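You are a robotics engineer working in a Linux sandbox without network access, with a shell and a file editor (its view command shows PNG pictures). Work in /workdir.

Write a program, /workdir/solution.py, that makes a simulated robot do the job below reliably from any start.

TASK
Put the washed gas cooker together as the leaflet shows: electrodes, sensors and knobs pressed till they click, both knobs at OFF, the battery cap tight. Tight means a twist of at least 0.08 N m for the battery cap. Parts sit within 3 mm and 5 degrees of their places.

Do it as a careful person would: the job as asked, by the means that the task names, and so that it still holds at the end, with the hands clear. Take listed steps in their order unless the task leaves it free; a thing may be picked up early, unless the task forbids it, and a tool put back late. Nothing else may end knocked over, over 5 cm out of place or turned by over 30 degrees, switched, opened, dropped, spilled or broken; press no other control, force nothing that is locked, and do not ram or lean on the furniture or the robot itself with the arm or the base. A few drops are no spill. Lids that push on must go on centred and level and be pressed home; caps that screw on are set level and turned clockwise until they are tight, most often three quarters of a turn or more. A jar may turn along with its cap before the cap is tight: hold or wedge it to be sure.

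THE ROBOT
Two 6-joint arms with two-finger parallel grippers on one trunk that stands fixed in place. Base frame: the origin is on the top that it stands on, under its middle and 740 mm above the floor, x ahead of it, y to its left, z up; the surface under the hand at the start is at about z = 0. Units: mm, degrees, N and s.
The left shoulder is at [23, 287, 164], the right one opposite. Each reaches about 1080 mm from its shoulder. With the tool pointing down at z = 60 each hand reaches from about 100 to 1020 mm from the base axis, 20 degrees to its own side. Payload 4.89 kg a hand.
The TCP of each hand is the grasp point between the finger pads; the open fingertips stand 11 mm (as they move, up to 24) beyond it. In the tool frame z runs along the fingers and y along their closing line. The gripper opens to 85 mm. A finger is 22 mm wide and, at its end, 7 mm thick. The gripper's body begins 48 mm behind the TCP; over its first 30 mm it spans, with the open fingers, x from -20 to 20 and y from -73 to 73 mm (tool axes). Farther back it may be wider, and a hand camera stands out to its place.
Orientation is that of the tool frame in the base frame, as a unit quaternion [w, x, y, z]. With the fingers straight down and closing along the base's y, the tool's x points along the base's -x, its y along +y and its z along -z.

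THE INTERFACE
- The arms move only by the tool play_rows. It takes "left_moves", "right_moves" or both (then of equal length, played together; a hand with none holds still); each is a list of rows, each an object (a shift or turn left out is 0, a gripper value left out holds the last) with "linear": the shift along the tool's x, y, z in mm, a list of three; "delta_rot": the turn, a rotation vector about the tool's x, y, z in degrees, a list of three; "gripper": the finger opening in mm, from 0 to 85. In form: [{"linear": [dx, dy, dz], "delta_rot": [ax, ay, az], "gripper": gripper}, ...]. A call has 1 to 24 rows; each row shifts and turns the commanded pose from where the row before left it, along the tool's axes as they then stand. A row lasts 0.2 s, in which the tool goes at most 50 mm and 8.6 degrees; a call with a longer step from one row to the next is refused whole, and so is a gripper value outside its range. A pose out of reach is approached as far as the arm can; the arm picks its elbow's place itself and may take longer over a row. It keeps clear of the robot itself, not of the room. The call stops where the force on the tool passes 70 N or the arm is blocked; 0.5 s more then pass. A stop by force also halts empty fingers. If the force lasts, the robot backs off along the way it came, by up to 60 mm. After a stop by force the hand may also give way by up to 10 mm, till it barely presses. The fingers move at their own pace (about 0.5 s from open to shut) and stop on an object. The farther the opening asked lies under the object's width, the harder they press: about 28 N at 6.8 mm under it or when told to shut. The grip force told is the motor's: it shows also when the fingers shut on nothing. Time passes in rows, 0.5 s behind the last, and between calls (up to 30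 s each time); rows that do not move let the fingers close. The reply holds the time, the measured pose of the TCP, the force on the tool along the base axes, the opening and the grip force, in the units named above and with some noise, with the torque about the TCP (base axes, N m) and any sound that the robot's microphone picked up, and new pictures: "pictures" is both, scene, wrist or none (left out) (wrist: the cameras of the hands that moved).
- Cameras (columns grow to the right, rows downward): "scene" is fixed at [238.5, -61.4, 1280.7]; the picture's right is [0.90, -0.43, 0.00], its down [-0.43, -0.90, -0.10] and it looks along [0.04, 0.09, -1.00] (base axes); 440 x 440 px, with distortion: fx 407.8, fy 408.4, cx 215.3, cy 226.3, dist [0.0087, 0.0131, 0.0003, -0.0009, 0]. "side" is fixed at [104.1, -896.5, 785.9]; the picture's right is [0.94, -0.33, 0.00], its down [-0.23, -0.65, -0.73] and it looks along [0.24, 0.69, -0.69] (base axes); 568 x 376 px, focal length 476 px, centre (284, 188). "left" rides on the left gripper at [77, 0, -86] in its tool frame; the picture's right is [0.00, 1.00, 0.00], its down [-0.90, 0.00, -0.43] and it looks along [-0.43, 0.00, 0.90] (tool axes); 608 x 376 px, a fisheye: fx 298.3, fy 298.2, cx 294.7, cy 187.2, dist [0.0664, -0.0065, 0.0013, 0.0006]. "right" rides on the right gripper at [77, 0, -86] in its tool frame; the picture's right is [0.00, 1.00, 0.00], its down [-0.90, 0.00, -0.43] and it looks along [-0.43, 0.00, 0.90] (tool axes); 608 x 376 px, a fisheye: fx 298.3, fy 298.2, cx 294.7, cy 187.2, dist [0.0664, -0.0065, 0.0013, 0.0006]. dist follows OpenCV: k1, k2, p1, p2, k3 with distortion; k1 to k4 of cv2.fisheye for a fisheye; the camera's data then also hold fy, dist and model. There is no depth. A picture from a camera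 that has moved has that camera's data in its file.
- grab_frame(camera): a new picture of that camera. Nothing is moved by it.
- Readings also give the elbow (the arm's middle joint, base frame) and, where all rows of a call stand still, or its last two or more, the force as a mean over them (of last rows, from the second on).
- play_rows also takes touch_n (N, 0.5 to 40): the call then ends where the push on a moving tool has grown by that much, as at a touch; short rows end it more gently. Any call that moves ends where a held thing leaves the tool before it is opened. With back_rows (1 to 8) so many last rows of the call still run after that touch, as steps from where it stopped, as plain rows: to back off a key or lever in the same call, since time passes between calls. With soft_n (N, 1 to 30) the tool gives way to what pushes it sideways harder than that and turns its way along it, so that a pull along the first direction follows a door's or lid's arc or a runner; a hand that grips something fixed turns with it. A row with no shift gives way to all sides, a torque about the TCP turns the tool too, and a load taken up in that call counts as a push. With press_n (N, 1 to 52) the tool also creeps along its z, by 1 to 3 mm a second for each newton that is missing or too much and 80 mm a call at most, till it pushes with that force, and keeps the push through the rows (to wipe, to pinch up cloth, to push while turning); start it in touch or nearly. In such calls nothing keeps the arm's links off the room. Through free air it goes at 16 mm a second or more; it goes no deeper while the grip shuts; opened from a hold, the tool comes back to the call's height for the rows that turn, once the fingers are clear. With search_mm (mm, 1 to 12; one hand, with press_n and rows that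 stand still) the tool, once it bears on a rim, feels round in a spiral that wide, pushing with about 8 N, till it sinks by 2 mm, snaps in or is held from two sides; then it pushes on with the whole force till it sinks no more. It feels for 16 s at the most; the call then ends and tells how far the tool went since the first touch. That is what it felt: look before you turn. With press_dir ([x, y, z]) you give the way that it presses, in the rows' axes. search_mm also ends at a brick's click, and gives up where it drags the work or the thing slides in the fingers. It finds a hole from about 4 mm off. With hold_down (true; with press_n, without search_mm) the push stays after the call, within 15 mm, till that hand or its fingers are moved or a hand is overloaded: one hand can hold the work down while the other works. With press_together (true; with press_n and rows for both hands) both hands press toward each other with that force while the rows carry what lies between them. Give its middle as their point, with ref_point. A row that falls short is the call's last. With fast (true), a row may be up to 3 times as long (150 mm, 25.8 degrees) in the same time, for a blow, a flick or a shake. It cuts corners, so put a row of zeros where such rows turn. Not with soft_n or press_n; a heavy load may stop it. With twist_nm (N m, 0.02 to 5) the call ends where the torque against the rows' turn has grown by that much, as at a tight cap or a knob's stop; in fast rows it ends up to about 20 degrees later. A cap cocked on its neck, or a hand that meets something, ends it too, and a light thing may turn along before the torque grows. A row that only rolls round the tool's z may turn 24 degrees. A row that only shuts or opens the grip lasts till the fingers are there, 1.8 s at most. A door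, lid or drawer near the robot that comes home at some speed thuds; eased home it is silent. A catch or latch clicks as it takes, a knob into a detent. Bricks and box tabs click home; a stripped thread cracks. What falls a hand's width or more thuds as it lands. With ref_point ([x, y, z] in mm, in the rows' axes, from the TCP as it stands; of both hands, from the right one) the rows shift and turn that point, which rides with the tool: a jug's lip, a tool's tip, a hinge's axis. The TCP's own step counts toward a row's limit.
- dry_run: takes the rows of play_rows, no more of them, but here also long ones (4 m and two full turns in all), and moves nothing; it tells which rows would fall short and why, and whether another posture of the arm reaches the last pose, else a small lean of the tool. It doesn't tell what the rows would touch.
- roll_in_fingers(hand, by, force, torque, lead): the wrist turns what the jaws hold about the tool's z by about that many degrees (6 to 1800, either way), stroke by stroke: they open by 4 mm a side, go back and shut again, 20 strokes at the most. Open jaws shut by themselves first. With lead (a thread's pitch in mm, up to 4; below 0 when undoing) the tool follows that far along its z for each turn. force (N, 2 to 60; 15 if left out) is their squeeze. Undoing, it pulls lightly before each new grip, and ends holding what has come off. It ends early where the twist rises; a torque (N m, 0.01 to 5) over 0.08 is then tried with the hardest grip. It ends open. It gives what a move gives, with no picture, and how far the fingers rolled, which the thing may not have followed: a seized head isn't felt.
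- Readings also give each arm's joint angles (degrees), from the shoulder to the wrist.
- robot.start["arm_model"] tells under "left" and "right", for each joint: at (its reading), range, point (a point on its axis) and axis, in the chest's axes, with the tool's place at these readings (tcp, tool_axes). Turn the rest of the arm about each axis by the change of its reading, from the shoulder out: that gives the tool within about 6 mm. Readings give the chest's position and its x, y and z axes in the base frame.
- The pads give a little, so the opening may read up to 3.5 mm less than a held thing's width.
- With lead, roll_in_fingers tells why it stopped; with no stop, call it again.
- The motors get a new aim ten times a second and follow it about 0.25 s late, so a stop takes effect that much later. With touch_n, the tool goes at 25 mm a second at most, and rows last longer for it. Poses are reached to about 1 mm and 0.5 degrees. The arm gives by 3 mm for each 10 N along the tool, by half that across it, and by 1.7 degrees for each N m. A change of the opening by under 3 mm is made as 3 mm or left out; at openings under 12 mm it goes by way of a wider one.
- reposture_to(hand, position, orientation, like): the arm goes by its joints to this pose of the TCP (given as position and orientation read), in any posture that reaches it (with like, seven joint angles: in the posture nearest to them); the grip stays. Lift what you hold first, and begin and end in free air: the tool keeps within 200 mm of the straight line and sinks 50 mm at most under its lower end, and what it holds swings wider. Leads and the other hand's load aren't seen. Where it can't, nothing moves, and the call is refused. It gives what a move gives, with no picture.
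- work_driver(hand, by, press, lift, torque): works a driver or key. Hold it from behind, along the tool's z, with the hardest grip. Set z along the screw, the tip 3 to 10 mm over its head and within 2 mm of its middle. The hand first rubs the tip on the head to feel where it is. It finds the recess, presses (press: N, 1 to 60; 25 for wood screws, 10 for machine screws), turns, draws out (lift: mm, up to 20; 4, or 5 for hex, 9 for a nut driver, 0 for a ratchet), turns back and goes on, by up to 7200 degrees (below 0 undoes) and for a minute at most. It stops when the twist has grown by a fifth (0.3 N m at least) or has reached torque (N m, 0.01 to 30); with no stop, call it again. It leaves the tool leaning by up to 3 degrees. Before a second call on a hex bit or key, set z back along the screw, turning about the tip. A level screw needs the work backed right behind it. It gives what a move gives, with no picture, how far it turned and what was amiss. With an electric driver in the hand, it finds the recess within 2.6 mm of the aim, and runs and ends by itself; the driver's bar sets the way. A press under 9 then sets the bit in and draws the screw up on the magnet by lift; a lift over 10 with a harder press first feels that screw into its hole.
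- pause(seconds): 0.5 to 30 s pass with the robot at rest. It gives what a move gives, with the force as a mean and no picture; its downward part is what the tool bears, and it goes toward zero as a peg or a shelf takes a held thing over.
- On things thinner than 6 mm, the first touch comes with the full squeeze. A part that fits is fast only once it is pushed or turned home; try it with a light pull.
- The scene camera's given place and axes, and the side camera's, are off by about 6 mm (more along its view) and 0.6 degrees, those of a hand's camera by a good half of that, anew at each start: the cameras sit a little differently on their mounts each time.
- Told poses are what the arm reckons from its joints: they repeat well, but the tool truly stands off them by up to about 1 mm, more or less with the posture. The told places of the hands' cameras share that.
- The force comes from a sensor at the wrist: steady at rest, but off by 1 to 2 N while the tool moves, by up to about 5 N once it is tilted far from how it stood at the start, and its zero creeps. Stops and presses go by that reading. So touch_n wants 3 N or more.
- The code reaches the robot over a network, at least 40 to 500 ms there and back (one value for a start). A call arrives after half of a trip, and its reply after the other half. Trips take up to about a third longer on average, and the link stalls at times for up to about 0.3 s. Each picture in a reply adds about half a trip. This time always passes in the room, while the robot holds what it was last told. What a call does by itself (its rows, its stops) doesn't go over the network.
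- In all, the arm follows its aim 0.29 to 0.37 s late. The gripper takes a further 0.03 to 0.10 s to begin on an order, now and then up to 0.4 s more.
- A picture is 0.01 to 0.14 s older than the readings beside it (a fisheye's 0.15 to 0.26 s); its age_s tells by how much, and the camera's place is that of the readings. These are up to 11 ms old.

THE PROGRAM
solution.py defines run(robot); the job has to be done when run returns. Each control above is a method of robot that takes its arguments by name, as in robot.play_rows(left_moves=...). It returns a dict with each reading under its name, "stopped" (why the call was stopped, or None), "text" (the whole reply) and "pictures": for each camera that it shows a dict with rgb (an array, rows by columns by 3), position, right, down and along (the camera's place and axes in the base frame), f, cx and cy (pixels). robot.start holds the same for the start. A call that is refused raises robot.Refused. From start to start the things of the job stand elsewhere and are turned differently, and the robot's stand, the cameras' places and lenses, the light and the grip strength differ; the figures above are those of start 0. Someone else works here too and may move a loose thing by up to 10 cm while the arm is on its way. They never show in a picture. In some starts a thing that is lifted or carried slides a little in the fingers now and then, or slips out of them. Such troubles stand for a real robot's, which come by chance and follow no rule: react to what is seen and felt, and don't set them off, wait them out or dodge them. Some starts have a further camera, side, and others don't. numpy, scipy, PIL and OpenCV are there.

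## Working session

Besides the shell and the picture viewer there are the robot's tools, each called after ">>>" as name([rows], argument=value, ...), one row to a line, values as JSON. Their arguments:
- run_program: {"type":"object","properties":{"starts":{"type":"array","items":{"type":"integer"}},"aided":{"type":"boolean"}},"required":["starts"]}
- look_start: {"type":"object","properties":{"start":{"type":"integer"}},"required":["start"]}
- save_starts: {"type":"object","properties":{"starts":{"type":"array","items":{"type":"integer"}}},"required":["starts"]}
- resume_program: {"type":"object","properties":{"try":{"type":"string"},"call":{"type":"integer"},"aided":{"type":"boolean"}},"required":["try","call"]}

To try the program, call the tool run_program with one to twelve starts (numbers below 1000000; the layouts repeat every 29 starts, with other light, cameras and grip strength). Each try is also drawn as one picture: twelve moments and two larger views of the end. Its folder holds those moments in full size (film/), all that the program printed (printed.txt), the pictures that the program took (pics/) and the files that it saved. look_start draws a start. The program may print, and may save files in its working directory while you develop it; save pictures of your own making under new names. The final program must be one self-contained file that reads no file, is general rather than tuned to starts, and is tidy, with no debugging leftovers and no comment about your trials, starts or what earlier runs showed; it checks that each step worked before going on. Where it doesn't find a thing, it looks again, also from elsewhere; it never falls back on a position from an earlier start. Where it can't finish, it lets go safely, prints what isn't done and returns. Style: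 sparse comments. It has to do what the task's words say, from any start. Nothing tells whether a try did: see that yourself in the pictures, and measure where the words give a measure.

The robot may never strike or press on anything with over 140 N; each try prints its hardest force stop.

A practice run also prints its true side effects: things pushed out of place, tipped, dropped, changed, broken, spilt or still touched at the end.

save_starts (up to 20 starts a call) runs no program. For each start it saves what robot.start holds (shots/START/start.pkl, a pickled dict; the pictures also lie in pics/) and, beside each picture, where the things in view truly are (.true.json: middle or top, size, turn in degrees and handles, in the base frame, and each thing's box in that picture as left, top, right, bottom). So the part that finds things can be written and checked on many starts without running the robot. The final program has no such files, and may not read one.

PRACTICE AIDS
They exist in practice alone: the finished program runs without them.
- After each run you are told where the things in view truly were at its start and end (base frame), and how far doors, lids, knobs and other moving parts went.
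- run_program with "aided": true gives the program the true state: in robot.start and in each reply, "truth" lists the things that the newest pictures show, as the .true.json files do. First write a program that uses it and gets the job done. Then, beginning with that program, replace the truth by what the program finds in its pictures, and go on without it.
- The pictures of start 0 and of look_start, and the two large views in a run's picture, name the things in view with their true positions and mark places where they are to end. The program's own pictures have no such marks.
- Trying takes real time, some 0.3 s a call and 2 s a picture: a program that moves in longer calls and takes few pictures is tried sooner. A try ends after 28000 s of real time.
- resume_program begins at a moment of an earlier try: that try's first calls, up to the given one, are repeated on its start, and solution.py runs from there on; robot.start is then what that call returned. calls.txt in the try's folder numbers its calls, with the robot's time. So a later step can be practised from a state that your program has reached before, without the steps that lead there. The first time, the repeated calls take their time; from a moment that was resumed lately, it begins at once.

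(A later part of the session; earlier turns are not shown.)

```bash
cd /workdir && python3 dev/story.py '026_*'
```

```text
##### 026_start145
0 senso #43: Sr sd | Dr DROP | ex(157,103,4 t90 0.64) Dr ok
4 ring #161: Dl INJ <injected> | ex(477,141,76 t0 0.67) Dl ok
5 ring #185: Dl INJ <injected> | ex(472,-67,76 t10 0.63) Sl/t10 sd ex(390,-311,7 t0 0.69) | Dl ok INJ pushF pushF pushF pushF pushT pushF pushF
6 head #277: Dl DROP | ex(273,-485,10 t0 0.68) Dr INJ <injected> | ex(601,-86,25 t44 0.43) COMB(601,-86,25 t45 0.44) COMB(627,1,52 t90 0.2) Sr/t45 sd ex(351,-290,10 t0 0.71) | Dr ok pushF pushF pushF pushF pushF pushF pushF pushF
7 head #382: Dr ok pushF pushF pushF pushF pushF pushF pushT
8 ring #435: Dl ok pushF pushF pushF pushF pushT pushF pushF
9 ring #490: Dl ok pushF pushF pushF pushF pushF pushF pushF pushF
10 cap #548: Dr INJ <injected> | ex(607,15,11 t21 0.34) COMB(607,15,11 t20 0.29) COMB(523,-55,94 t90 0.12) COMB COMB(455,228,29 t90 0.12) COMB(524,227,35 t99 0.14) COMB(550,227,29 t90 0.13) COMB(585,-125,29 t90 0.13) ex(466,140,91 t90 0.15) ex(465,-73,91 t90 0.13) ex(607,15,10 t19 0.3) COMB(607,15,11 t25 0.43) COMB(586,57,29 t90 0.15) Sr/t25>50 sd ex(431,-289,7 t0 0.83) | Dr ok pushF pushF pushF pushF pushF pushF pushF pushF
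11 cap #695: Dl ok pushF pushF pushF pushF pushT pushT
12 suppo #750: Dl pr6.1 sp1.7 ok ex(487,113,65 t0 0.71)
13 suppo #768: Dl DROP | ex(579,-319,3 t0 0.76) Dl ok
16 batte #815: Dl INJ <injected> | ex(196,31,7 t90 0.73) Sl sd | 
##### 026_start147
4 ring #99: Dl INJ <injected> | sd Dl ok ex(486,297,69 t0 0.63)
5 ring #129: Dr INJ <injected> | sd Dr ok pushF pushF pushT pushF pushF pushF pushF
6 head #199: Dr ok pushF pushF pushF pushF pushF pushF pushF pushF
7 head #253: Dl ok pushF pushF pushF pushF pushT pushT
8 ring #310: Dl srch <it is not in the hand> | Dl ok
9 ring #332: Dl ok INJ pushT pushF pushF pushF pushF pushF pushF
10 cap #392: Dl INJ <injected> | ex(621,317,28 t125 0.63) Sr/t125 sd ex(268,557,29 t90 0.61) | Sl sd ex(411,633,7 t0 0.8) | Dl ok
11 cap #451: Dl INJ <injected> | ex(601,246,2 t6 0.32) COMB(599,245,10 t34 0.41) COMB(538,118,85 t113 0.2) ex(538,120,84 t97 0.26) COMB(508,131,87 t21 0.2) COMB(600,246,2 t0 0.28) COMB COMB(603,48,21 t29 0.22) COMB(616,79,33 t80 0.22) COMB(369,410,22 t84 0.2) COMB(621,375,35 t96 0.12) ex(484,336,91 t90 0.17) COMB(486,353,83 t169 0.19) ex(466,68,86 t90 0.21) COMB(486,75,83 t144 0.21) COMB(494,103,75 t153 0.3) ex(601,246,2 t0 0.3) 
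16 batte #613: Dl INJ <injected> | ex(213,199,7 t90 0.77) Sl sd | Dl pr6.3 ok
19 cap #682: Dl ok <.>
##### 026_start151
4 ring #113: Dr INJ <injected> | ex(473,40,73 t0 0.58) Dr ok
5 ring #139: Dr INJ <injected> | sd Dr ok ex(478,-203,69 t0 0.59)
13 suppo #255: Dr ok INJ
14 bezel #269: Dr INJ <injected> | ex(590,-208,15 t27 0.6) Dr ok
15 bezel #294: ex(590,-208,16 t27 0.65) <room> | ex(590,-208,16 t27 0.65) <room> | ex(590,-208,16 t27 0.66) <room> | ex(590,-208,16 t27 0.65) <room> | ex(590,-208,16 t27 0.64) <room> | ex(590,-208,16 t27 0.66) <room> | ex(590,-208,16 t27 0.63) <room> | ex(590,-208,16 t27 0.64) <room> | ex(590,-208,16 t27 0.64) <room> | ex(590,-208,16 t28 0.65) <room> | ex(590,-208,16 t27 0.64) <room> | ex(590,-208,16 t27 0.62) <room> | SKIP
16 batte #354: Dr INJ <injected> | ex(302,-61,26 t90 0.28) COMB(301,-63,27 t90 0.09) COMB(307,38,67 t98 0.1) COMB COMB(-29,106,7 t90 0.72) srch <room> | srch <room> | srch <room> | Sr sd | Dl <finds no way> | Dl <finds no way> | STOP <finds no way> | STOP <finds no way> | STOP <finds no way> | STOP <finds no way> | STOP <finds no way> | SKIP
17 knob #424: sd Dl | Dl ok <.>
##### 026_start155
0 senso #31: Sl srch! ex(258,-98,25 t137 0.3) COMB(251,-96,27 t51 0.18) COMB(312,-201,29 t98 0.24) <it is not in the hand> | Sl sd | Dr ok
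1 senso #88: <it had to be sought> SKIP
4 ring #132: Sl sd | Dl INJ <injected> | ex(515,-3,76 t0 0.67) Dl ok
5 ring #168: Dl INJ <injected> | sd Dl pr-3.4 ok
8 ring #221: Dr INJ <injected> | ex(625,-224,27 t56 0.48) COMB(625,-224,27 t55 0.46) COMB(584,-135,29 t90 0.23) Sr/t55 sd ex(370,-405,6 t0 0.8) | Dr ok
9 ring #272: Dr ok INJ pushT pushF pushF pushF pushF
10 cap #322: Dr DROP | ex(556,-586,7 t0 0.82) Dr ok pushF pushF pushF pushF pushF pushF
11 cap #380: Dr ok pushF pushF pushF pushF pushT
12 suppo #425: Dr ok pushF pushF pushF pushF pushF pushF
13 suppo #472: Dr ok pushF pushF pushT pushT
15 bezel #528: Dr INJ <injected> | ex(599,-277,21 t31 0.44) COMB(598,-277,21 t31 0.44) COMB(523,-189,90 t39 0.23) Sr/t31 sd ex(469,-405,4 t0 0.63) | Dr ok
16 batte #579: Dr INJ <injected> | ex(188,-79,7 t90 0.78) Sr sd | Dr INJ <injected> | 
19 cap #651: Sr look0.35 srch | Sr sd | Dr ok <.>
##### 026_start160
  missing ['battery'] 21
0 senso #71: Dl seen0.68 ok ex(505,-24,82 t0 0.6) pushT
1 senso #98: Sl sd | Dr pr-3.7 seen0.57 ok pushT
4 ring #160: Dl INJ <injected> | ex(494,3,76 t0 0.67) Dl ok ex(477,3,69 t0 0.54)
5 ring #191: Dr INJ <injected> | ex(503,-212,76 t0 0.64) Dr ok
6 head #218: Dr INJ <injected> | ex(591,73,29 t53 0.59) Sr/t53>50 sd ex(446,193,10 t0 0.69) | Dr ok
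9 ring #283: Dr ok INJ pushF pushF ex(541,-253,66 t90 0.73) pushF pushF pushF pushF
1 senso #343: Sr sd | Dr pr-4. seen0.73 ok pushT pushF pushF pushF pushF pushF pushF pushF pushF
10 cap #414: Dr ok pushF pushF pushF pushF pushT pushF pushF
11 cap #466: Dr ok pushF pushF pushF pushF pushF pushF pushF pushF
12 suppo #522: Dr ok pushF pushF pushF pushF pushF pushF pushT
13 suppo #576: Dr ok pushF pushF pushF pushF pushF pushF pushF pushF
14 bezel #631: Dr ok pushF pushF pushF pushF pushT pushT
15 bezel #684: Dr ok ex(354,-202,66 t0 0.65) pushF pushF pushF pushF pushT pushF pushF
16 batte #744: Dr ok pushF pushF pushF pushF pushF pushF pushT
17 knob #798: Dr | Dr ok pushF pushF pushF pushF pushT pushF pushF pushF pushF
18 knob #865: Dr | Dr ok pushF pushF pushF pushF pushF pushF pushT pushF pushF pushF pushF
19 cap #943: 
##### 026_start163
1 senso #57: Sl sd | Dl seen0.69 ok pushT
4 ring #138: Dl INJ <injected> | ex(479,351,76 t0 0.69) Dl ok
5 ring #163: Dl INJ <injected> | sd Dl ok INJ pushF pushF pushT pushF pushF pushF pushF
6 head #235: Dl ok pushF pushF pushF pushF pushF pushF pushF pushF
7 head #288: Dl ok pushF pushF pushF pushF pushF pushF pushT
8 ring #348: Dl ok pushF pushF pushF pushF pushT pushF pushF
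10 cap #412: Dl INJ <injected> | ex(609,114,19 t153 0.35) COMB(611,114,15 t25 0.34) COMB COMB(611,114,15 t24 0.26) COMB(604,27,30 t112 0.11) ex(529,326,94 t90 0.14) ex(519,101,123 t64 0.11) ex(543,346,94 t90 0.12) ex(611,114,14 t24 0.3) COMB(612,114,14 t38 0.44) Sl/t38 sd ex(350,519,7 t180 0.71) | Sl/t180>72 sd ex(336,550,7 t0 0.84) | Dl ok
16 batte #571: Dl INJ <injected> | ex(233,54,7 t90 0.72) Dl pr34.5 sp0.6 ok?0.4
17 knob #601: Dl | Dl INJ <injected> | ex(602,141,12 t168 0.58) Dl ok
18 knob #632: ex(603,139,11 t166 0.4) COMB(602,138,20 t32 0.41) COMB(603,139,13 t19 0.52) <room> | Sl/t19 | ex(602,139,16 t15 0.41) COMB(601,139,19 t26 0.29) COMB(603,139,13 t17 0.41) <room> | Sl/t17 ex(604,116,14 t17 0.52) COMB(601,117,14 t171 0.4) COMB(600,113,21 t80 0.38) <it is not in the hand> | Sl/t171>180 look0.17 ex(603,115,13 t18 0.56) | Sl/t18 look0.25 ex(572,126,97 t115 0.28) COMB(602,150,16 t166 0.31) COMB(601,150,21 t
##### 026_start167
4 ring #126: Sr sd | Dr INJ <injected> | ex(492,-14,69 t0 0.57)
5 ring #149: Dr INJ <injected> | ex(476,-241,80 t15 0.66) Sr/t15 sd ex(371,-437,7 t0 0.75) | Dr ok pushF pushF pushT pushF pushF pushT
6 head #231: Dr INJ <injected> | ex(620,-78,27 t123 0.46) COMB(616,-78,29 t54 0.43) COMB(646,46,29 t90 0.14) Sr/t54 sd ex(389,-413,14 t15 0.3) COMB(391,-417,5 t180 0.45) | Sr/t180>72 look0.37 ex(392,-415,11 t10 0.32) COMB(386,-416,14 t8 0.28) COMB(424,-323,21 t90 0.08) COMB COMB(391,-417,7 t180 0.67) | Sr/t180>72 sd ex(343,-435,10 t0 0.75) | Dr ok pushF pushF pushF pushF pushF pushF pushF pushF
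7 head #377: Dr ok pushF pushF pushF pushF pushF pushF pushF pushF
8 ring #433: Dr ok pushF pushF pushF pushF pushF pushF pushF pushF
9 ring #487: Dr ok pushF pushF pushF pushF pushT pushF pushF
10 cap #538: Dr ok pushF pushF pushF pushF pushF pushF pushT
11 cap #592: Dr ok pushF pushF pushF pushF pushT pushF pushF
12 suppo #647: Dr ok pushF pushF pushF pushF pushF pushF pushT
13 suppo #703: Dr ok INJ pushF pushF pushF pushF pushT pushF pushF
14 bezel #761: Dr ok pushF pushF pushF pushF pushT pushT
17 knob #838: Dr | Dr INJ <injected> | ex(564,-220,108 t171 0.27) COMB(595,-244,19 t90 0.33) COMB(482,-163,113 t90 0.2) COMB COMB(601,-246,19 t90 0.64) Dr | 
##### 026_start172
2 elect #60: Sl sd | Dl seen0.58 ok pushT
4 ring #117: Dl INJ <injected> | ex(481,315,69 t0 0.57)
5 ring #131: Dl INJ <injected> | ex(483,145,81 t7 0.51) COMB(483,145,81 t7 0.51) Sl/t7 sd ex(369,532,7 t0 0.68) | Dl ok
6 head #181: Dr INJ <injected> | ex(596,85,19 t149 0.37) COMB(596,84,26 t141 0.36) COMB(597,81,27 t40 0.32) Sr/t141 look0.29 ex(596,83,18 t167 0.42) COMB(595,84,24 t141 0.36) COMB(616,138,44 t90 0.15) | Sr/t141 look0.26 ex(596,104,23 t138 0.35) COMB(597,104,25 t142 0.34) COMB COMB(535,4,24 t97 0.2) COMB(550,-140,27 t42 0.08) ex(561,271,92 t61 0.15) ex(529,86,106 t90 0.15) ex(590,189,29 t90 0.18) COMB(613,219,34 t85 0.18) ex(597,1
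9 ring #301: Dl ok?0.42 ex(478,109,89 t0 0.4) COMB(478,110,89 t0 0.56)
13 suppo #345: Dl ok INJ pushT pushF pushF pushF pushF pushF pushF
14 bezel #406: Dl INJ <injected> | ex(597,107,17 t13 0.42) COMB(602,128,23 t98 0.27) COMB(596,220,4 t5 0.24) COMB COMB(596,100,22 t27 0.43) COMB(544,426,26 t90 0.18) COMB(758,-53,26 t90 0.07) Dl ok pushF pushF pushF pushF pushT pushT
15 bezel #511: Sl/t27 look0.4 ex(582,91,26 t90 0.33) COMB(611,101,23 t85 0.26) COMB(596,220,4 t0 0.25) COMB COMB(596,100,23 t27 0.4) COMB(371,0,24 t99 0.18) COMB(401,-1,26 t100 0.18) COMB(501,2,26 t90 0.15) | Sl/t27 look0.38 ex(596,220,6 t173 0.36) COMB(596,220,4 t0 0.26) COMB(578,122,26 t73 0.25) COMB ex(562,209,88 t78 0.25) COMB(595,224,18 t41 0.25) COMB(575,330,22 t79 0.13) ex(525,76,88 t96 0.28) COMB(556,106,123 t83 0.2) ex(595
```

```bash
cd /workdir && cat src/j_job.py
```

```text
# ---------------------------------------------------------------- the job

class Job:
    def __init__(self, robot):
        self.bench = Bench(robot)
        self.scout, self.planner = Tracker(self.bench), Planner(self.bench)
        self.plan, self.balked = None, False

    def assemble(self):
        self.scout.get_bearings()
        for _ in range(40):
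            if not self.bench.empty_seats:
                for burner in BURNERS:
                    self.inspect(burner)
            if not self.bench.empty_seats:
                return
            self.fill(self.bench.empty_seats[0])
            if any(hand.popped for hand in self.bench.hands):
                self.check_catches()
        raise Trouble('a part does not stay in its seat')

    def unseat(self, seat):
        thing, seat.thing = seat.thing, None
        thing.seated = thing.fast = thing.pushed = False
        self.scout.hunt(thing, keep=True)

    def check_catches(self):
        """A pop tells that a part has been knocked out of its catch. Each is pushed home again, or else sought."""
        for hand in self.bench.hands:
            hand.popped = False
        for seat in self.bench.seats:
            if seat.thing and seat.kind.clicks:
                if self.scout.bears_out(self.scout.look_round(seat.thing.middle), seat.thing, 0.35):
                    with suppress(Trouble):
                        self.push_home(seat.thing)
                else:
                    self.unseat(seat)

    def inspect(self, burner):
        """Looks a finished burner over; a part that has been knocked out of its seat since is sought again."""
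        bench = self.bench
        views = self.scout.look_round(apply(bench.cooker, burner.centre))
        seats = {seat.kind: seat for seat in bench.seats if norm((seat.pose[:3, 3] - burner.centre)[:2]) < 1}
        for stack in [PAN_SUPPORT], [burner.spill_ring], [burner.cap, burner.flame_ring, burner.head]:
            for kind in stack if views else ():
                if self.scout.bears_out(views, seats[kind].thing, 0.2):
                    break
                self.unseat(seats[kind])

    def fill(self, seat):
        self.planner.margin = Planner.MARGIN
        for attempt in range(24):
            self.bench.robot.mark(self, seat, attempt)  #D
            try:
                self.recover()
                if self.confirm(seat):
                    return
                self.plan = self.choose(seat)
                if self.look_closely():
                    self.take()
                    self.put(seat) if self.plan.direct else self.set_down()
            except Exception as trouble:
                if isinstance(trouble, _TimeUp): raise  #D
                if not isinstance(trouble, Trouble): _bi.print('EXC', _tb.format_exc()[-700:])  #D
                print(f'{seat.kind.name}: {trouble}')
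            if self.scout.fruitless >= 3:
                break
        raise Trouble(f'the {seat.kind.name} could not be fitted')

    def confirm(self, seat):
        """Whether a part sits in the seat as it should; one that has not clicked yet is pushed home first."""
        goal = self.bench.cooker @ seat.pose
        for thing in self.bench.loose:
            if thing.kind is seat.kind and thing.sits_at(goal):
                if thing.kind.clicks and not thing.fast and not thing.pushed:
                    self.push_home(thing)
                if thing.fast or not (thing.kind.clicks or thing.kind is BATTERY_CAP):
                    thing.pose, thing.seated, seat.thing = goal, True, thing
                    return True
        return False

    def leave(self):
        """Puts down what the hands hold and takes them out of the way."""
        with suppress(Trouble, self.bench.robot.Refused):
            self.recover()
        for hand in self.bench.hands if self.bench.cooker is not None else ():
            with suppress(Trouble, self.bench.robot.Refused):
                self.bench.park(hand)

    def choose(self, seat):
        """Plans for the handiest part of the seat's kind; one that has strayed onto the cooker comes first."""
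        bench, planner = self.bench, self.planner
        goal = bench.cooker @ seat.pose
        things = [thing for thing in bench.loose if thing.kind is seat.kind]
        if not things:
            self.scout.search_everywhere(seat.kind)
            raise Trouble('it had to be sought')
        things = [thing for thing in things if bench.over_cooker(thing.middle)] or things
        right_way_up = [thing for thing in things if not thing.overturned]
        plans = list(filter(None, (planner.direct(thing, goal) for thing in right_way_up if not thing.perched)))
        if all(plan.cost > 36 for plan in plans):
            plans += filter(None, (planner.by_way_of_table(thing, goal) for thing in right_way_up))
        for way in planner.turning_over, planner.clearing:
            plans = plans or list(filter(None, map(way, things)))
        if not plans:
            planner.margin = max(planner.margin - 0.7, -1.5)  # the fingers feel their way down, so they may graze
            self.scout.seek_again(things[0], mistaken=things[0].score < 0.55)
            raise Trouble('there is no room to grip it')
        plan = min(plans, key=lambda plan: plan.cost + 12 * (not plan.direct)).adopt()
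        print('  plan', 'direct' if plan.direct else 'shift', plan.hand.side, np.round(plan.thing.middle), 'tilt', round(tilt_of(plan.thing.pose)), round(plan.hold.cost, 1), round(plan.hold.width), plan.hold.back, np.round(rotvec_of(plan.start @ plan.hold.pose)), round(plan.cost, 1), np.round(plan.end[:3, 3]), round(tilt_of(plan.end)))  #D
        return plan

    def recover(self):
        """Empties the hands after a step that failed."""
        for hand in self.bench.hands:
            thing = hand.held
            if thing and hand.lost:
                thing.pose = hand.wake @ hand.in_hand
                hand.carry(None)
                print('  LOST at', np.round(thing.middle))  #D
                if hand.width > 1.5:
                    hand.grip(hand.width + 8)
                hand.straight(shift(z=np.clip(150 - hand.aim[2, 3], 1, 40)) @ hand.aim)
                self.scout.hunt(thing)
            elif thing:
                self.plan.end = self.planner.somewhere(self.plan)
                self.set_down()

    # ------------------------------------------------------------ taking a part

    def look_closely(self):
        """Measures where the part is and leaves the open hand before it; tells whether the plan still holds."""
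        thing, hand, hold = self.plan.thing, self.plan.hand, self.plan.hold
        kind, back = thing.kind, hold.pose @ shift(z=-hold.back)
        self.bench.park(hand.other)
        view = thing.lying and self.scout.look_down_on(hand, thing.middle, thing.pose @ back)
        view = view or self.bench.travel(hand, thing.pose @ back, hold.opening, look=True)
        view = view if self.bench.over_cooker(thing.middle, 20) else self.scout.of_table(view)
        if thing.lying:
            T, met = self.scout.spot(thing, view)
        else:
            T, met, _ = refine([view], thing.edges, thing.pose, (3, 3, 0, 0, 0, 10 * (kind is PAN_SUPPORT)),
                               (8, 5, 3, 2, 1.5, 1.5))
        if kind is KNOB and self.plan.direct:
            T, seen = line_up_knob(view, T)
            print('  line', round(seen, 2))  #D
            met *= seen > 0.4
        print('  look', np.round(T[:3, 3], 1), np.round(gap(T, thing.pose), 1), met and round(met, 2), np.round(judge.last[0], 2) if thing.lying else '', thing.doubted)  #D
        if (met or 0) > (0.3 if thing.lying else 0.4):
            thing.pose = T
        elif not thing.doubted:
            self.scout.seek_again(thing)
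            for other in self.bench.loose:
                other.doubted |= other.kind is kind and norm(other.middle - thing.middle) < 4
            return False
        if gap(thing.pose, self.plan.start)[1] > 15 or np.isinf(self.planner.ease(hand, thing, hold, [thing.pose])[0]):
            return False
        if thing.lying:
            self.bench.travel(hand, thing.pose @ back, hold.opening)
        return True

    def take(self):
        thing, hand, hold = self.plan.thing, self.plan.hand, self.plan.hold
        G = thing.pose @ hold.pose
        self.reach_down(G)
        hand.grip(0)
        print('  shut', np.round((inverse(G) @ hand.pose)[:3, 3], 1), hand.force, hand.width)  #D
        hand.carry(thing, shift(*-(inverse(G) @ hand.pose)[:3, 3] * [1, 0, 1]) @ inverse(hold.carrying.pose))
        if hand.lost:
            self.let_go()
            self.scout.seek_again(thing, mistaken=True)
            raise Trouble('it is not in the hand')
        hanging, resting = (apply(T, thing.kind.corners())[:, 2].min() for T in (hand.pose @ hand.in_hand, thing.pose))
        thing.fast = self.holds_fast(50 + max(resting - hanging - 15, 0))
        if thing.fast and thing.kind is BATTERY_CAP:
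            thing.fast = False
            self.unscrew(1800)
        if thing.fast or hand.declined:
            hand.play(line(hand.aim, G, 3), touch_n=4)
            self.let_go()
            raise Trouble('it holds fast where it is' if thing.fast else 'the arm cannot lift it from there')

    def holds_fast(self, rise):
        """Lifts the gripped part gently; tells whether it would not come."""
        hand = self.plan.hand
        start = hand.aim
        for _ in range(2):
            reply = hand.straight(way_up(start, rise), 5, touch_n=10)
            print('  lifted', hand.force, hand.width, round(hand.pose[2, 3] - start[2, 3]))  #D
            hand.check_grip()
            if hand.declined or not reply['stopped']:
                return False
        return True

    def reach_down(self, G):
        thing, hand, hold = self.plan.thing, self.plan.hand, self.plan.hold
        if thing.lying:
            hand.straight(shift(z=14) @ G, 12)
            hand.play(line(hand.aim, shift(z=-1 if thing.perched else -4) @ G, 1.2), touch_n=3)
        else:
            hand.straight(G @ shift(z=-min(thing.kind.shape.height + 8, 30, hold.back)))
            hand.play(line(hand.aim, G, 5), touch_n=5)
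        print('  at', np.round((inverse(G) @ hand.pose)[:3, 3], 1), hand.force)  #D
        if gap(G, hand.pose)[0] > 4.5:
            hand.straight(G @ shift(z=-hold.back))
            self.scout.seek_again(thing, mistaken=True)
            raise Trouble('the fingers met something')
        growth = fingertip(hold.width) - fingertip(hold.opening)
        if thing.lying and growth > 0.8:
            hand.play([hand.aim @ shift(z=-growth)])

    def let_go(self, **options):
        hand, hold = self.plan.hand, self.plan.hold
        hand.carry(None)
        hand.grip(hold.carrying.opening)
        return hand.straight(hand.aim @ shift(z=-hold.back), **options)

    def check_hold(self, view):
        """Measures how the part sits in the fingers: it may have slid down in them."""
        hand, kind = self.plan.hand, self.plan.thing.kind
        hand.check_grip()
        T = hand.pose @ hand.in_hand
        if isinstance(kind, SpillRing):
            return self.check_hang(view)
        firm, met, _ = refine([view], kind.edges, T, (1.5, 0.5, 0.5, 0, 0, 0) if kind in PINS else (
            0.8, 0.8, 0.5, 0, 0, 2 * (kind is PAN_SUPPORT)))
        slid, met_slid = max((refine([view], kind.edges, shift(z=-drop) @ T, (0.5, 0.5, 1.5, 0, 0, 0))[:2]
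                              for drop in (3, 6)), key=lambda found: found[1])
        print('  in hand', np.round((inverse(T) @ firm)[:3, 3], 1), round(met, 2), 'slid', np.round((inverse(T) @ slid)[:3, 3], 1), round(met_slid, 2), hand.width)  #D
        if met_slid > met + 0.15 and slid[2, 3] < T[2, 3] - 1.5:
            firm, met = slid, met_slid
        T = firm if met > 0.4 else T
        if kind is KNOB:
            turned, seen = line_up_knob(view, T)
            print('  line in hand', round(gap(T, turned)[1], 1), round(seen, 2))  #D
            T = turned if seen > 0.6 and gap(T, turned)[1] < 25 else T
        hand.in_hand = inverse(hand.pose) @ T

    def check_hang(self, view):
        """A spill ring may droop; it swings level again when it is set down."""
        hand, kind = self.plan.hand, self.plan.thing.kind
        pivot = shift(z=fingertip(5) - 5)

        def pose_of(x):
            return hand.pose @ pivot @ frame(x[:3], x[3:]) @ inverse(pivot) @ hand.in_hand

        x, met, _ = max((fit([view], kind.edges, pose_of, (0, 0, slid, droop, 0, 0), (1, 0.4, 2, 6, 4, 3))
                         for slid in (0, 4) for droop in (-5, 0, 5)), key=lambda found: found[1])
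        print('  hang', np.round(x, 1), round(met, 2), hand.width)  #D
        if met > 0.45:
            hand.in_hand = shift(*x[:3]) @ hand.in_hand

    def set_down(self):
        hand, thing = self.plan.hand, self.plan.thing
        P = self.plan.end @ inverse(hand.in_hand)
        self.bench.travel(hand, shift(z=45) @ P)
        if not hand.lost:
            hand.straight(shift(z=thing.kind.shape.radius * thing.lying + 10) @ P, 12)
            hand.play(line(hand.aim, shift(z=-3) @ P, 1.5), touch_n=3)
        print('  set down', np.round((hand.pose - P)[:3, 3], 1), hand.force, hand.width)  #D
        hand.check_grip()
        was_askew = thing.perched and not thing.lying
        thing.pose, thing.doubted = self.plan.end, False
        self.let_go()
        if was_askew or thing.perched:
            self.scout.hunt(thing)

    # ------------------------------------------------------------ fitting a part

    def local_cooker(self, hand, view):
        """The cooker's pose as this hand sees it from here; it may have shifted under a push."""
        bench = self.bench
        view = bench.uncovered(view, hand, bench.cooker)
        C, met, seen = refine([view], cooker_edges, bench.cooker, (1, 1, 0.5, 0.05, 0.05, 0.2), (3, 2, 1.5, 1.5))
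        print('  cooker', np.round((C - bench.cooker)[:3, 3], 1), np.round(rotvec_of(inverse(bench.cooker) @ C), 2), round(met, 2), round(seen, 2))  #D
        if met < 0.5:
            wide, better, _ = refine([view], cooker_edges, bench.cooker, (5, 5, 0, 0, 0, 2), (12, 8, 5, 3, 2, 1.5, 1.5))
            C, met = (wide, better) if better > met + 0.15 else (C, met)
        if met < 0.3:
            stance = inverse(bench.cooker) @ hand.aim
            self.scout.calibrate(hand)
            bench.travel(hand, bench.cooker @ stance)
            return bench.cooker
        if gap(C, bench.cooker)[0] > 2.5:
            bench.move_cooker(upright(*C[:2, 3], bench.cooker[2, 3], heading_of(C[:3, 0])))
            print('  COOKER MOVED')  #D
        return C

    def put(self, seat):
        bench, hand, kind, thing = self.bench, self.plan.hand, seat.kind, self.plan.thing
        place = inverse(bench.cooker) @ self.plan.end
        for _ in range(3):
            view = bench.travel(hand, shift(z=kind.entry + 22) @ bench.cooker @ place @ inverse(hand.in_hand), look=True)
            self.check_hold(view)
            C = self.local_cooker(hand, view)
            if self.lower(C @ place):
                break
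            hand.straight(shift(z=kind.entry + 15) @ hand.aim, 6)
        else:
            raise Trouble('it does not go home')
        thing.fast, thing.pushed = hand.clicked or kind is BATTERY_CAP, False
        if kind is KNOB:
            self.turn_to_off(C @ place)
        thing.pose = bench.cooker @ place
        view = hand.view(self.let_go(rest=2, pictures='wrist'))
        C = self.local_cooker(hand, view)
        T, met, _ = refine([view], kind.edges, C @ place, (1, 1, 1, 0, 0, 3 * (kind is PAN_SUPPORT)))
        _, met_askew, _ = refine([view], kind.edges, C @ place, (2, 2, 2, 6, 6, 0))
        D = inverse(C @ place) @ (line_up_knob(view, T)[0] if kind is KNOB else T)  #D
        print('  seated', np.round(D[:3, 3], 1), np.round(rotvec_of(D), 1), round(met, 2), round(met_askew, 2))  #D
        looks_right = met > max(0.6 if kind is PAN_SUPPORT else 0.45, met_askew - 0.18)
        sure = thing.fast or kind is BATTERY  # the battery can go that deep nowhere else
        if not sure and (self.balked or not looks_right or not Thing(kind, T).sits_at(C @ place)):
            self.scout.hunt(thing, keep=True)

    def lower(self, goal):
        """Lowers the held part into its seat and presses it; tells whether it is in."""
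        hand, kind = self.plan.hand, self.plan.thing.kind

        def short():
            hand.check_grip()
            return (hand.pose @ hand.in_hand)[2, 3] - goal[2, 3]

        def say(what): print('  ' + what, np.round((hand.pose @ hand.in_hand - goal)[:3, 3], 1), hand.force, hand.width, hand.clicked)  #D
        P = goal @ inverse(hand.in_hand)
        hand.exactly(shift(z=kind.entry + 4) @ P, step=10)
        hand.clicked = self.balked = False
        hand.play(line(hand.aim, shift(z=-4) @ P, 2 if kind.entry < 20 else 4), touch_n=4)
        say('down')  #D
        if short() > 3 and kind in PINS:
            hand.press(kind.push, search_mm=4)
        else:
            hand.press(kind.push)
        say('pressed')  #D
        allowed = 8.5 if kind is BATTERY_CAP else 3 + self.plan.hold.drop
        if kind.clicks and hand.clicked:
            return True
        if kind in PINS:
            return short() < 5.5 and self.seen_at(goal)
        self.balked = short() > allowed
        if self.balked:
            self.check_hold(hand.view())
        if short() > allowed:
            hand.press(max(kind.push, 9), search_mm=3)
            say('searched')  #D
        return short() < allowed and (kind is not BATTERY_CAP or self.screw())

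    def turn_to_off(self, goal):
        """Turns a knob that has gone on a little askew until its line points at OFF."""
        hand = self.plan.hand
        for _ in range(2):
            T, seen = line_up_knob(hand.view(), goal)
            error = heading_of((inverse(goal) @ T)[:3, 0])
            print('  off by', round(error, 1), round(seen, 2))  #D
            if seen < 0.7 or not 2.8 < abs(error) < 30:
                return
            hand.play(line(hand.aim, goal @ turn(Z, -error) @ inverse(goal) @ hand.aim, 2, 2), twist_nm=0.4)

    def seen_at(self, goal):
        """A pin may slide up in the fingers beside its hole, so the hand's height alone does not tell."""
        hand, kind = self.plan.hand, self.plan.thing.kind
        T, met, _ = refine([hand.view()], kind.edges, shift(z=1) @ goal, (1, 1, 1, 2, 2, 0))
        print('  seen at', np.round((T - goal)[:3, 3], 1), round(met, 2))  #D
        return met > 0.35 and Thing(kind, T).sits_at(goal)

    def push_home(self, thing):
        """Presses on a part's top with the end of one of the shut fingers until it clicks."""
        thing.pushed = True
        top = shift(z=thing.kind.shape.height)
        holds = [Hold(top @ facing(0, lean) @ shift(y=3.5 * (thing.kind in PINS), z=-fingertip(0)), 0, 0, abs(lean))
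                 for lean in (0, 8, -8)]
        for plan in self.planner.picks(thing, holds, 1):
            hand = plan.hand
            self.bench.park(hand.other)
            view = self.bench.travel(hand, shift(z=30) @ plan.start @ plan.hold.pose, 0, look=True)
            place = inverse(self.bench.cooker) @ plan.start @ plan.hold.pose
            P = self.local_cooker(hand, view) @ place
            hand.exactly(shift(z=8) @ P, step=10)
            hand.clicked = False
            hand.play(line(hand.aim, shift(z=-4) @ P, 1.5), touch_n=4)
            print('  on top', np.round((hand.pose - P)[:3, 3], 1), hand.force)  #D
            for force in (32, 45):
                if not hand.clicked:
                    hand.press(force)
                    print('  pushed', np.round((hand.pose - P)[:3, 3], 1), hand.force, hand.clicked)  #D
            thing.fast = hand.clicked
            hand.straight(shift(z=35) @ hand.pose, 12)

    def screw(self):
        """Turns the cap until it is tight; one that jams early sits askew, and is undone again."""
        hand, turned = self.plan.hand, 0
        for _ in range(6):
            reply = hand.roll(by=720, torque=0.18, lead=1.5)
            print('  rolled', np.round(hand.pose[2, 3], 1), reply.get('fingers rolled'), reply['stopped'])  #D
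            hand.check_grip()
            turned += abs(reply['fingers rolled'])
            if reply['stopped'] and abs(reply['fingers rolled']) < 15:
                if turned > 270 and 'twist' in reply['stopped']:
                    return True
                break
        self.unscrew(turned + 360)
        return False

    def unscrew(self, angle):
        hand = self.plan.hand
        hand.roll(by=-min(angle, 1800), torque=0.6, lead=-1.5)
        hand.grip(0)
        hand.check_grip()


def run(robot):
    robot = Spy(robot)  #D
    job = Job(robot)
    robot.attach(job)  #D
    try:
        job.assemble()
    except Exception as trouble:
        left = [seat.kind.name for seat in job.bench.empty_seats]
        print(f'Stopped, as {trouble}. Not fitted: {", ".join(left)}.')
    job.leave()
    robot.finish(job)  #D
```

```bash
cd /workdir && cat src/f_hand.py && cat build.sh && ls runs | tail -30
```

```text
# ---------------------------------------------------------------- driving a hand

PARKED = np.array([-22., -22, 55, 33, 90, 0])


class Hand:
    """One arm with its gripper and camera. Rows are relative to the commanded pose, aim; wake is where the hand
    was just before its last stop."""

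    def __init__(self, robot, side, readings):
        self.robot, self.side, self.readings = robot, side, readings
        self.arm = Arm(robot.start['arm_model'][side], np.array(robot.start['chest position']))
        self.aim = self.wake = self.first_pose = self.pose
        self.lever = -apply(inverse(View(robot.start['pictures'][side]).told), self.pose[:3, 3])
        self.mount, self.calibrated = np.zeros(6), False
        self.held = self.in_hand = self.other = None
        self.clicked = self.popped = self.declined = False

    def read(self, name):
        return self.readings[f'{self.side}_{name}']

    @property
    def pose(self):
        T = frame(self.read('position'))
        T[:3, :3] = Rotation.from_quat(np.roll(self.read('orientation'), -1)).as_matrix()
        return T

    @property
    def joints(self):
        return np.delete(self.read('joint angles'), 2)

    @property
    def parked(self):
        return np.abs(self.joints - PARKED).max() < 3

    @property
    def width(self):
        return self.read('width')

    @property
    def force(self):
        return np.array(self.read('contact_force'))

    @property
    def load(self):
        points = apply(self.in_hand, self.held.kind.hull()) if self.held else np.zeros((0, 3))
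        return np.column_stack([points, np.zeros(len(points))])

    @property
    def lost(self):
        """Whether the fingers have shut further than the held thing would let them."""
        return self.width < 0.55 * min(self.held.kind.thickness, 30)

    def check_grip(self):
        if self.lost:
            raise Trouble('it slipped out of the fingers')

    def carry(self, thing, in_hand=None):
        self.held, self.in_hand = thing, in_hand

    def balls(self, q=None):
        groups = self.arm.balls(self.joints if q is None else q, hand_balls(self.width))
        balls = np.vstack([g[0] for g in groups] + [self.arm.column])
        return balls[balls[:, 3] > 8]

    def note(self, reply):
        self.clicked |= any(sound in reply.get('heard', '') for sound in ('snap', 'click'))
        self.popped |= 'pop' in reply.get('heard', '') and not (self.held and self.held.kind.clicks)
        self.readings.update({k: v for k, v in reply.items() if k.startswith(('left_', 'right_'))})
        return reply

    def play(self, poses=(), rest=0, grip=None, **options):
        """Plays rows through the poses, then rests for some rows. It ends early at a stop."""
        poses, self.declined = list(poses), False
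        poses += [poses[-1] if poses else self.aim] * rest
        for i in range(0, len(poses), 24):
            stations = [self.aim] + poses[i:i + 24]
            steps = [inverse(A) @ B for A, B in zip(stations, stations[1:])]
            rows = [{'linear': D[:3, 3].round(4).tolist(), 'delta_rot': rotvec_of(D).round(4).tolist()} for D in steps]
            if grip is not None:
                rows[0]['gripper'] = float(np.clip(grip, 0, 85))
            given = {k: v for k, v in options.items() if k != 'pictures' or i + 24 >= len(poses)}
            reply = self.note(self.robot.play_rows(**{f'{self.side}_moves': rows}, **given))
            far, turned = gap(stations[-1], self.pose)
            if reply['stopped'] or far > 6 or turned > 4:
                self.aim = self.pose
                nearest = np.argmin([sum(gap(T, self.aim)) for T in stations])
                self.wake, ahead = stations[max(nearest - 2, 0)], self.arm.joints(stations[nearest:nearest + 2][-1])
                self.declined = any('out of reach' in key for key in reply)
                if self.declined and ahead is not None:
                    self.arm.barred = np.vstack([self.arm.barred, ahead])
                if 'left the tool' in str(reply['stopped']):
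                    self.note(self.robot.pause(seconds=0.7))  # lets the empty fingers shut
                break
            self.aim = self.wake = stations[-1]
        return reply

    def settle(self):
        """In free air the commanded pose is where the hand is, but for a little scatter."""
        far, turned = gap(self.aim, self.pose)
        self.aim = between(self.aim, self.pose, 0.3 if far < 1.3 else 0.9, 0.2 if turned < 0.8 else 0.9)

    def grip(self, width):
        return self.play(rest=1, grip=width)

    def press(self, force, **options):
        """Presses straight down."""
        reply = self.play(rest=8, press_n=force, press_dir=(-self.aim[2, :3]).tolist(), **options)
        self.aim = self.pose
        return reply

    def roll(self, **options):
        reply = self.note(self.robot.roll_in_fingers(hand=self.side, force=15, **options))
        self.aim = self.pose
        return reply

    def straight(self, goal, step=20, **options):
        reply = self.play(line(self.aim, goal, step), **options)
        if not reply['stopped'] and gap(goal, self.pose)[0] < 6:
            self.settle()
        return reply

    def exactly(self, goal, within=0.6, step=20):
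        """Goes straight to a pose in free air, and once more if the hand came to rest beside it."""
        self.straight(goal, step, rest=1)
        for _ in range(3):
            far, turned = norm((self.pose - goal)[:2, 3]), gap(goal, self.pose)[1]
            if far < within and turned < 0.8:
                break
            self.play([shift(z=2.5) @ goal, goal], rest=1)
            self.settle()

    def follow(self, stations, goal, **options):
        """Goes along a joint-space path that ends at the pose goal, easing in and out."""
        dense = [self.arm.tool(q) for q in joint_path(stations, 0.4)[1:-1]] + [goal]
        gaps = np.array([gap(A, B) for A, B in zip([self.aim] + dense, dense)])
        used = np.cumsum(np.max(gaps / [44, 7.6], 1))
        marks = np.r_[0.4, np.linspace(1.1, used[-1] - 1.1, int(max(used[-1] - 2.2, 0) + 2)), used[-1] - 0.4]
        marks = np.sort(marks[(marks > 0) & (marks < used[-1])])
        poses = [self.aim]
        for T in [dense[i] for i in np.searchsorted(used, marks)] + [goal]:
            poses += line(poses[-1], T, 49, 8.4)
        reply = self.play(poses[1:], **options)
        far, turned = gap(goal, self.pose)
        if far < 6 and turned < 4:
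            self.settle()
        return reply

    def view(self, reply=None):
        if not reply or self.side not in reply['pictures']:
            reply = self.play(rest=2, pictures='wrist')
        view = View(reply['pictures'][self.side], self.pose)
        view.told[:3, 3] = view.tool[:3, 3] + view.told[:3, :3] @ self.lever  # so that camera and fingers agree
        view.remount(self.mount)
        view.hide_fingers(self.width)
        near, far, _ = self.arm.balls(self.joints, hand_balls(self.width))
        view.hide_robot(np.vstack([near[0], far[0, :6], self.arm.column, self.other.balls()]))
        return view
#!/bin/bash
cd /workdir; cat src/*.py "$@" > solution.py; python3 -m py_compile solution.py
024_start103
024_start106
024_start109
024_start115
024_start93
024_start94
024_start96
024_start97
024_start98
024_start99
025_start116
025_start117
025_start118
025_start120
025_start122
025_start133
025_start135
025_start137
025_start139
025_start141
025_start143
025_start144
026_start145
026_start147
026_start151
026_start155
026_start160
026_start163
026_start167
026_start172
```

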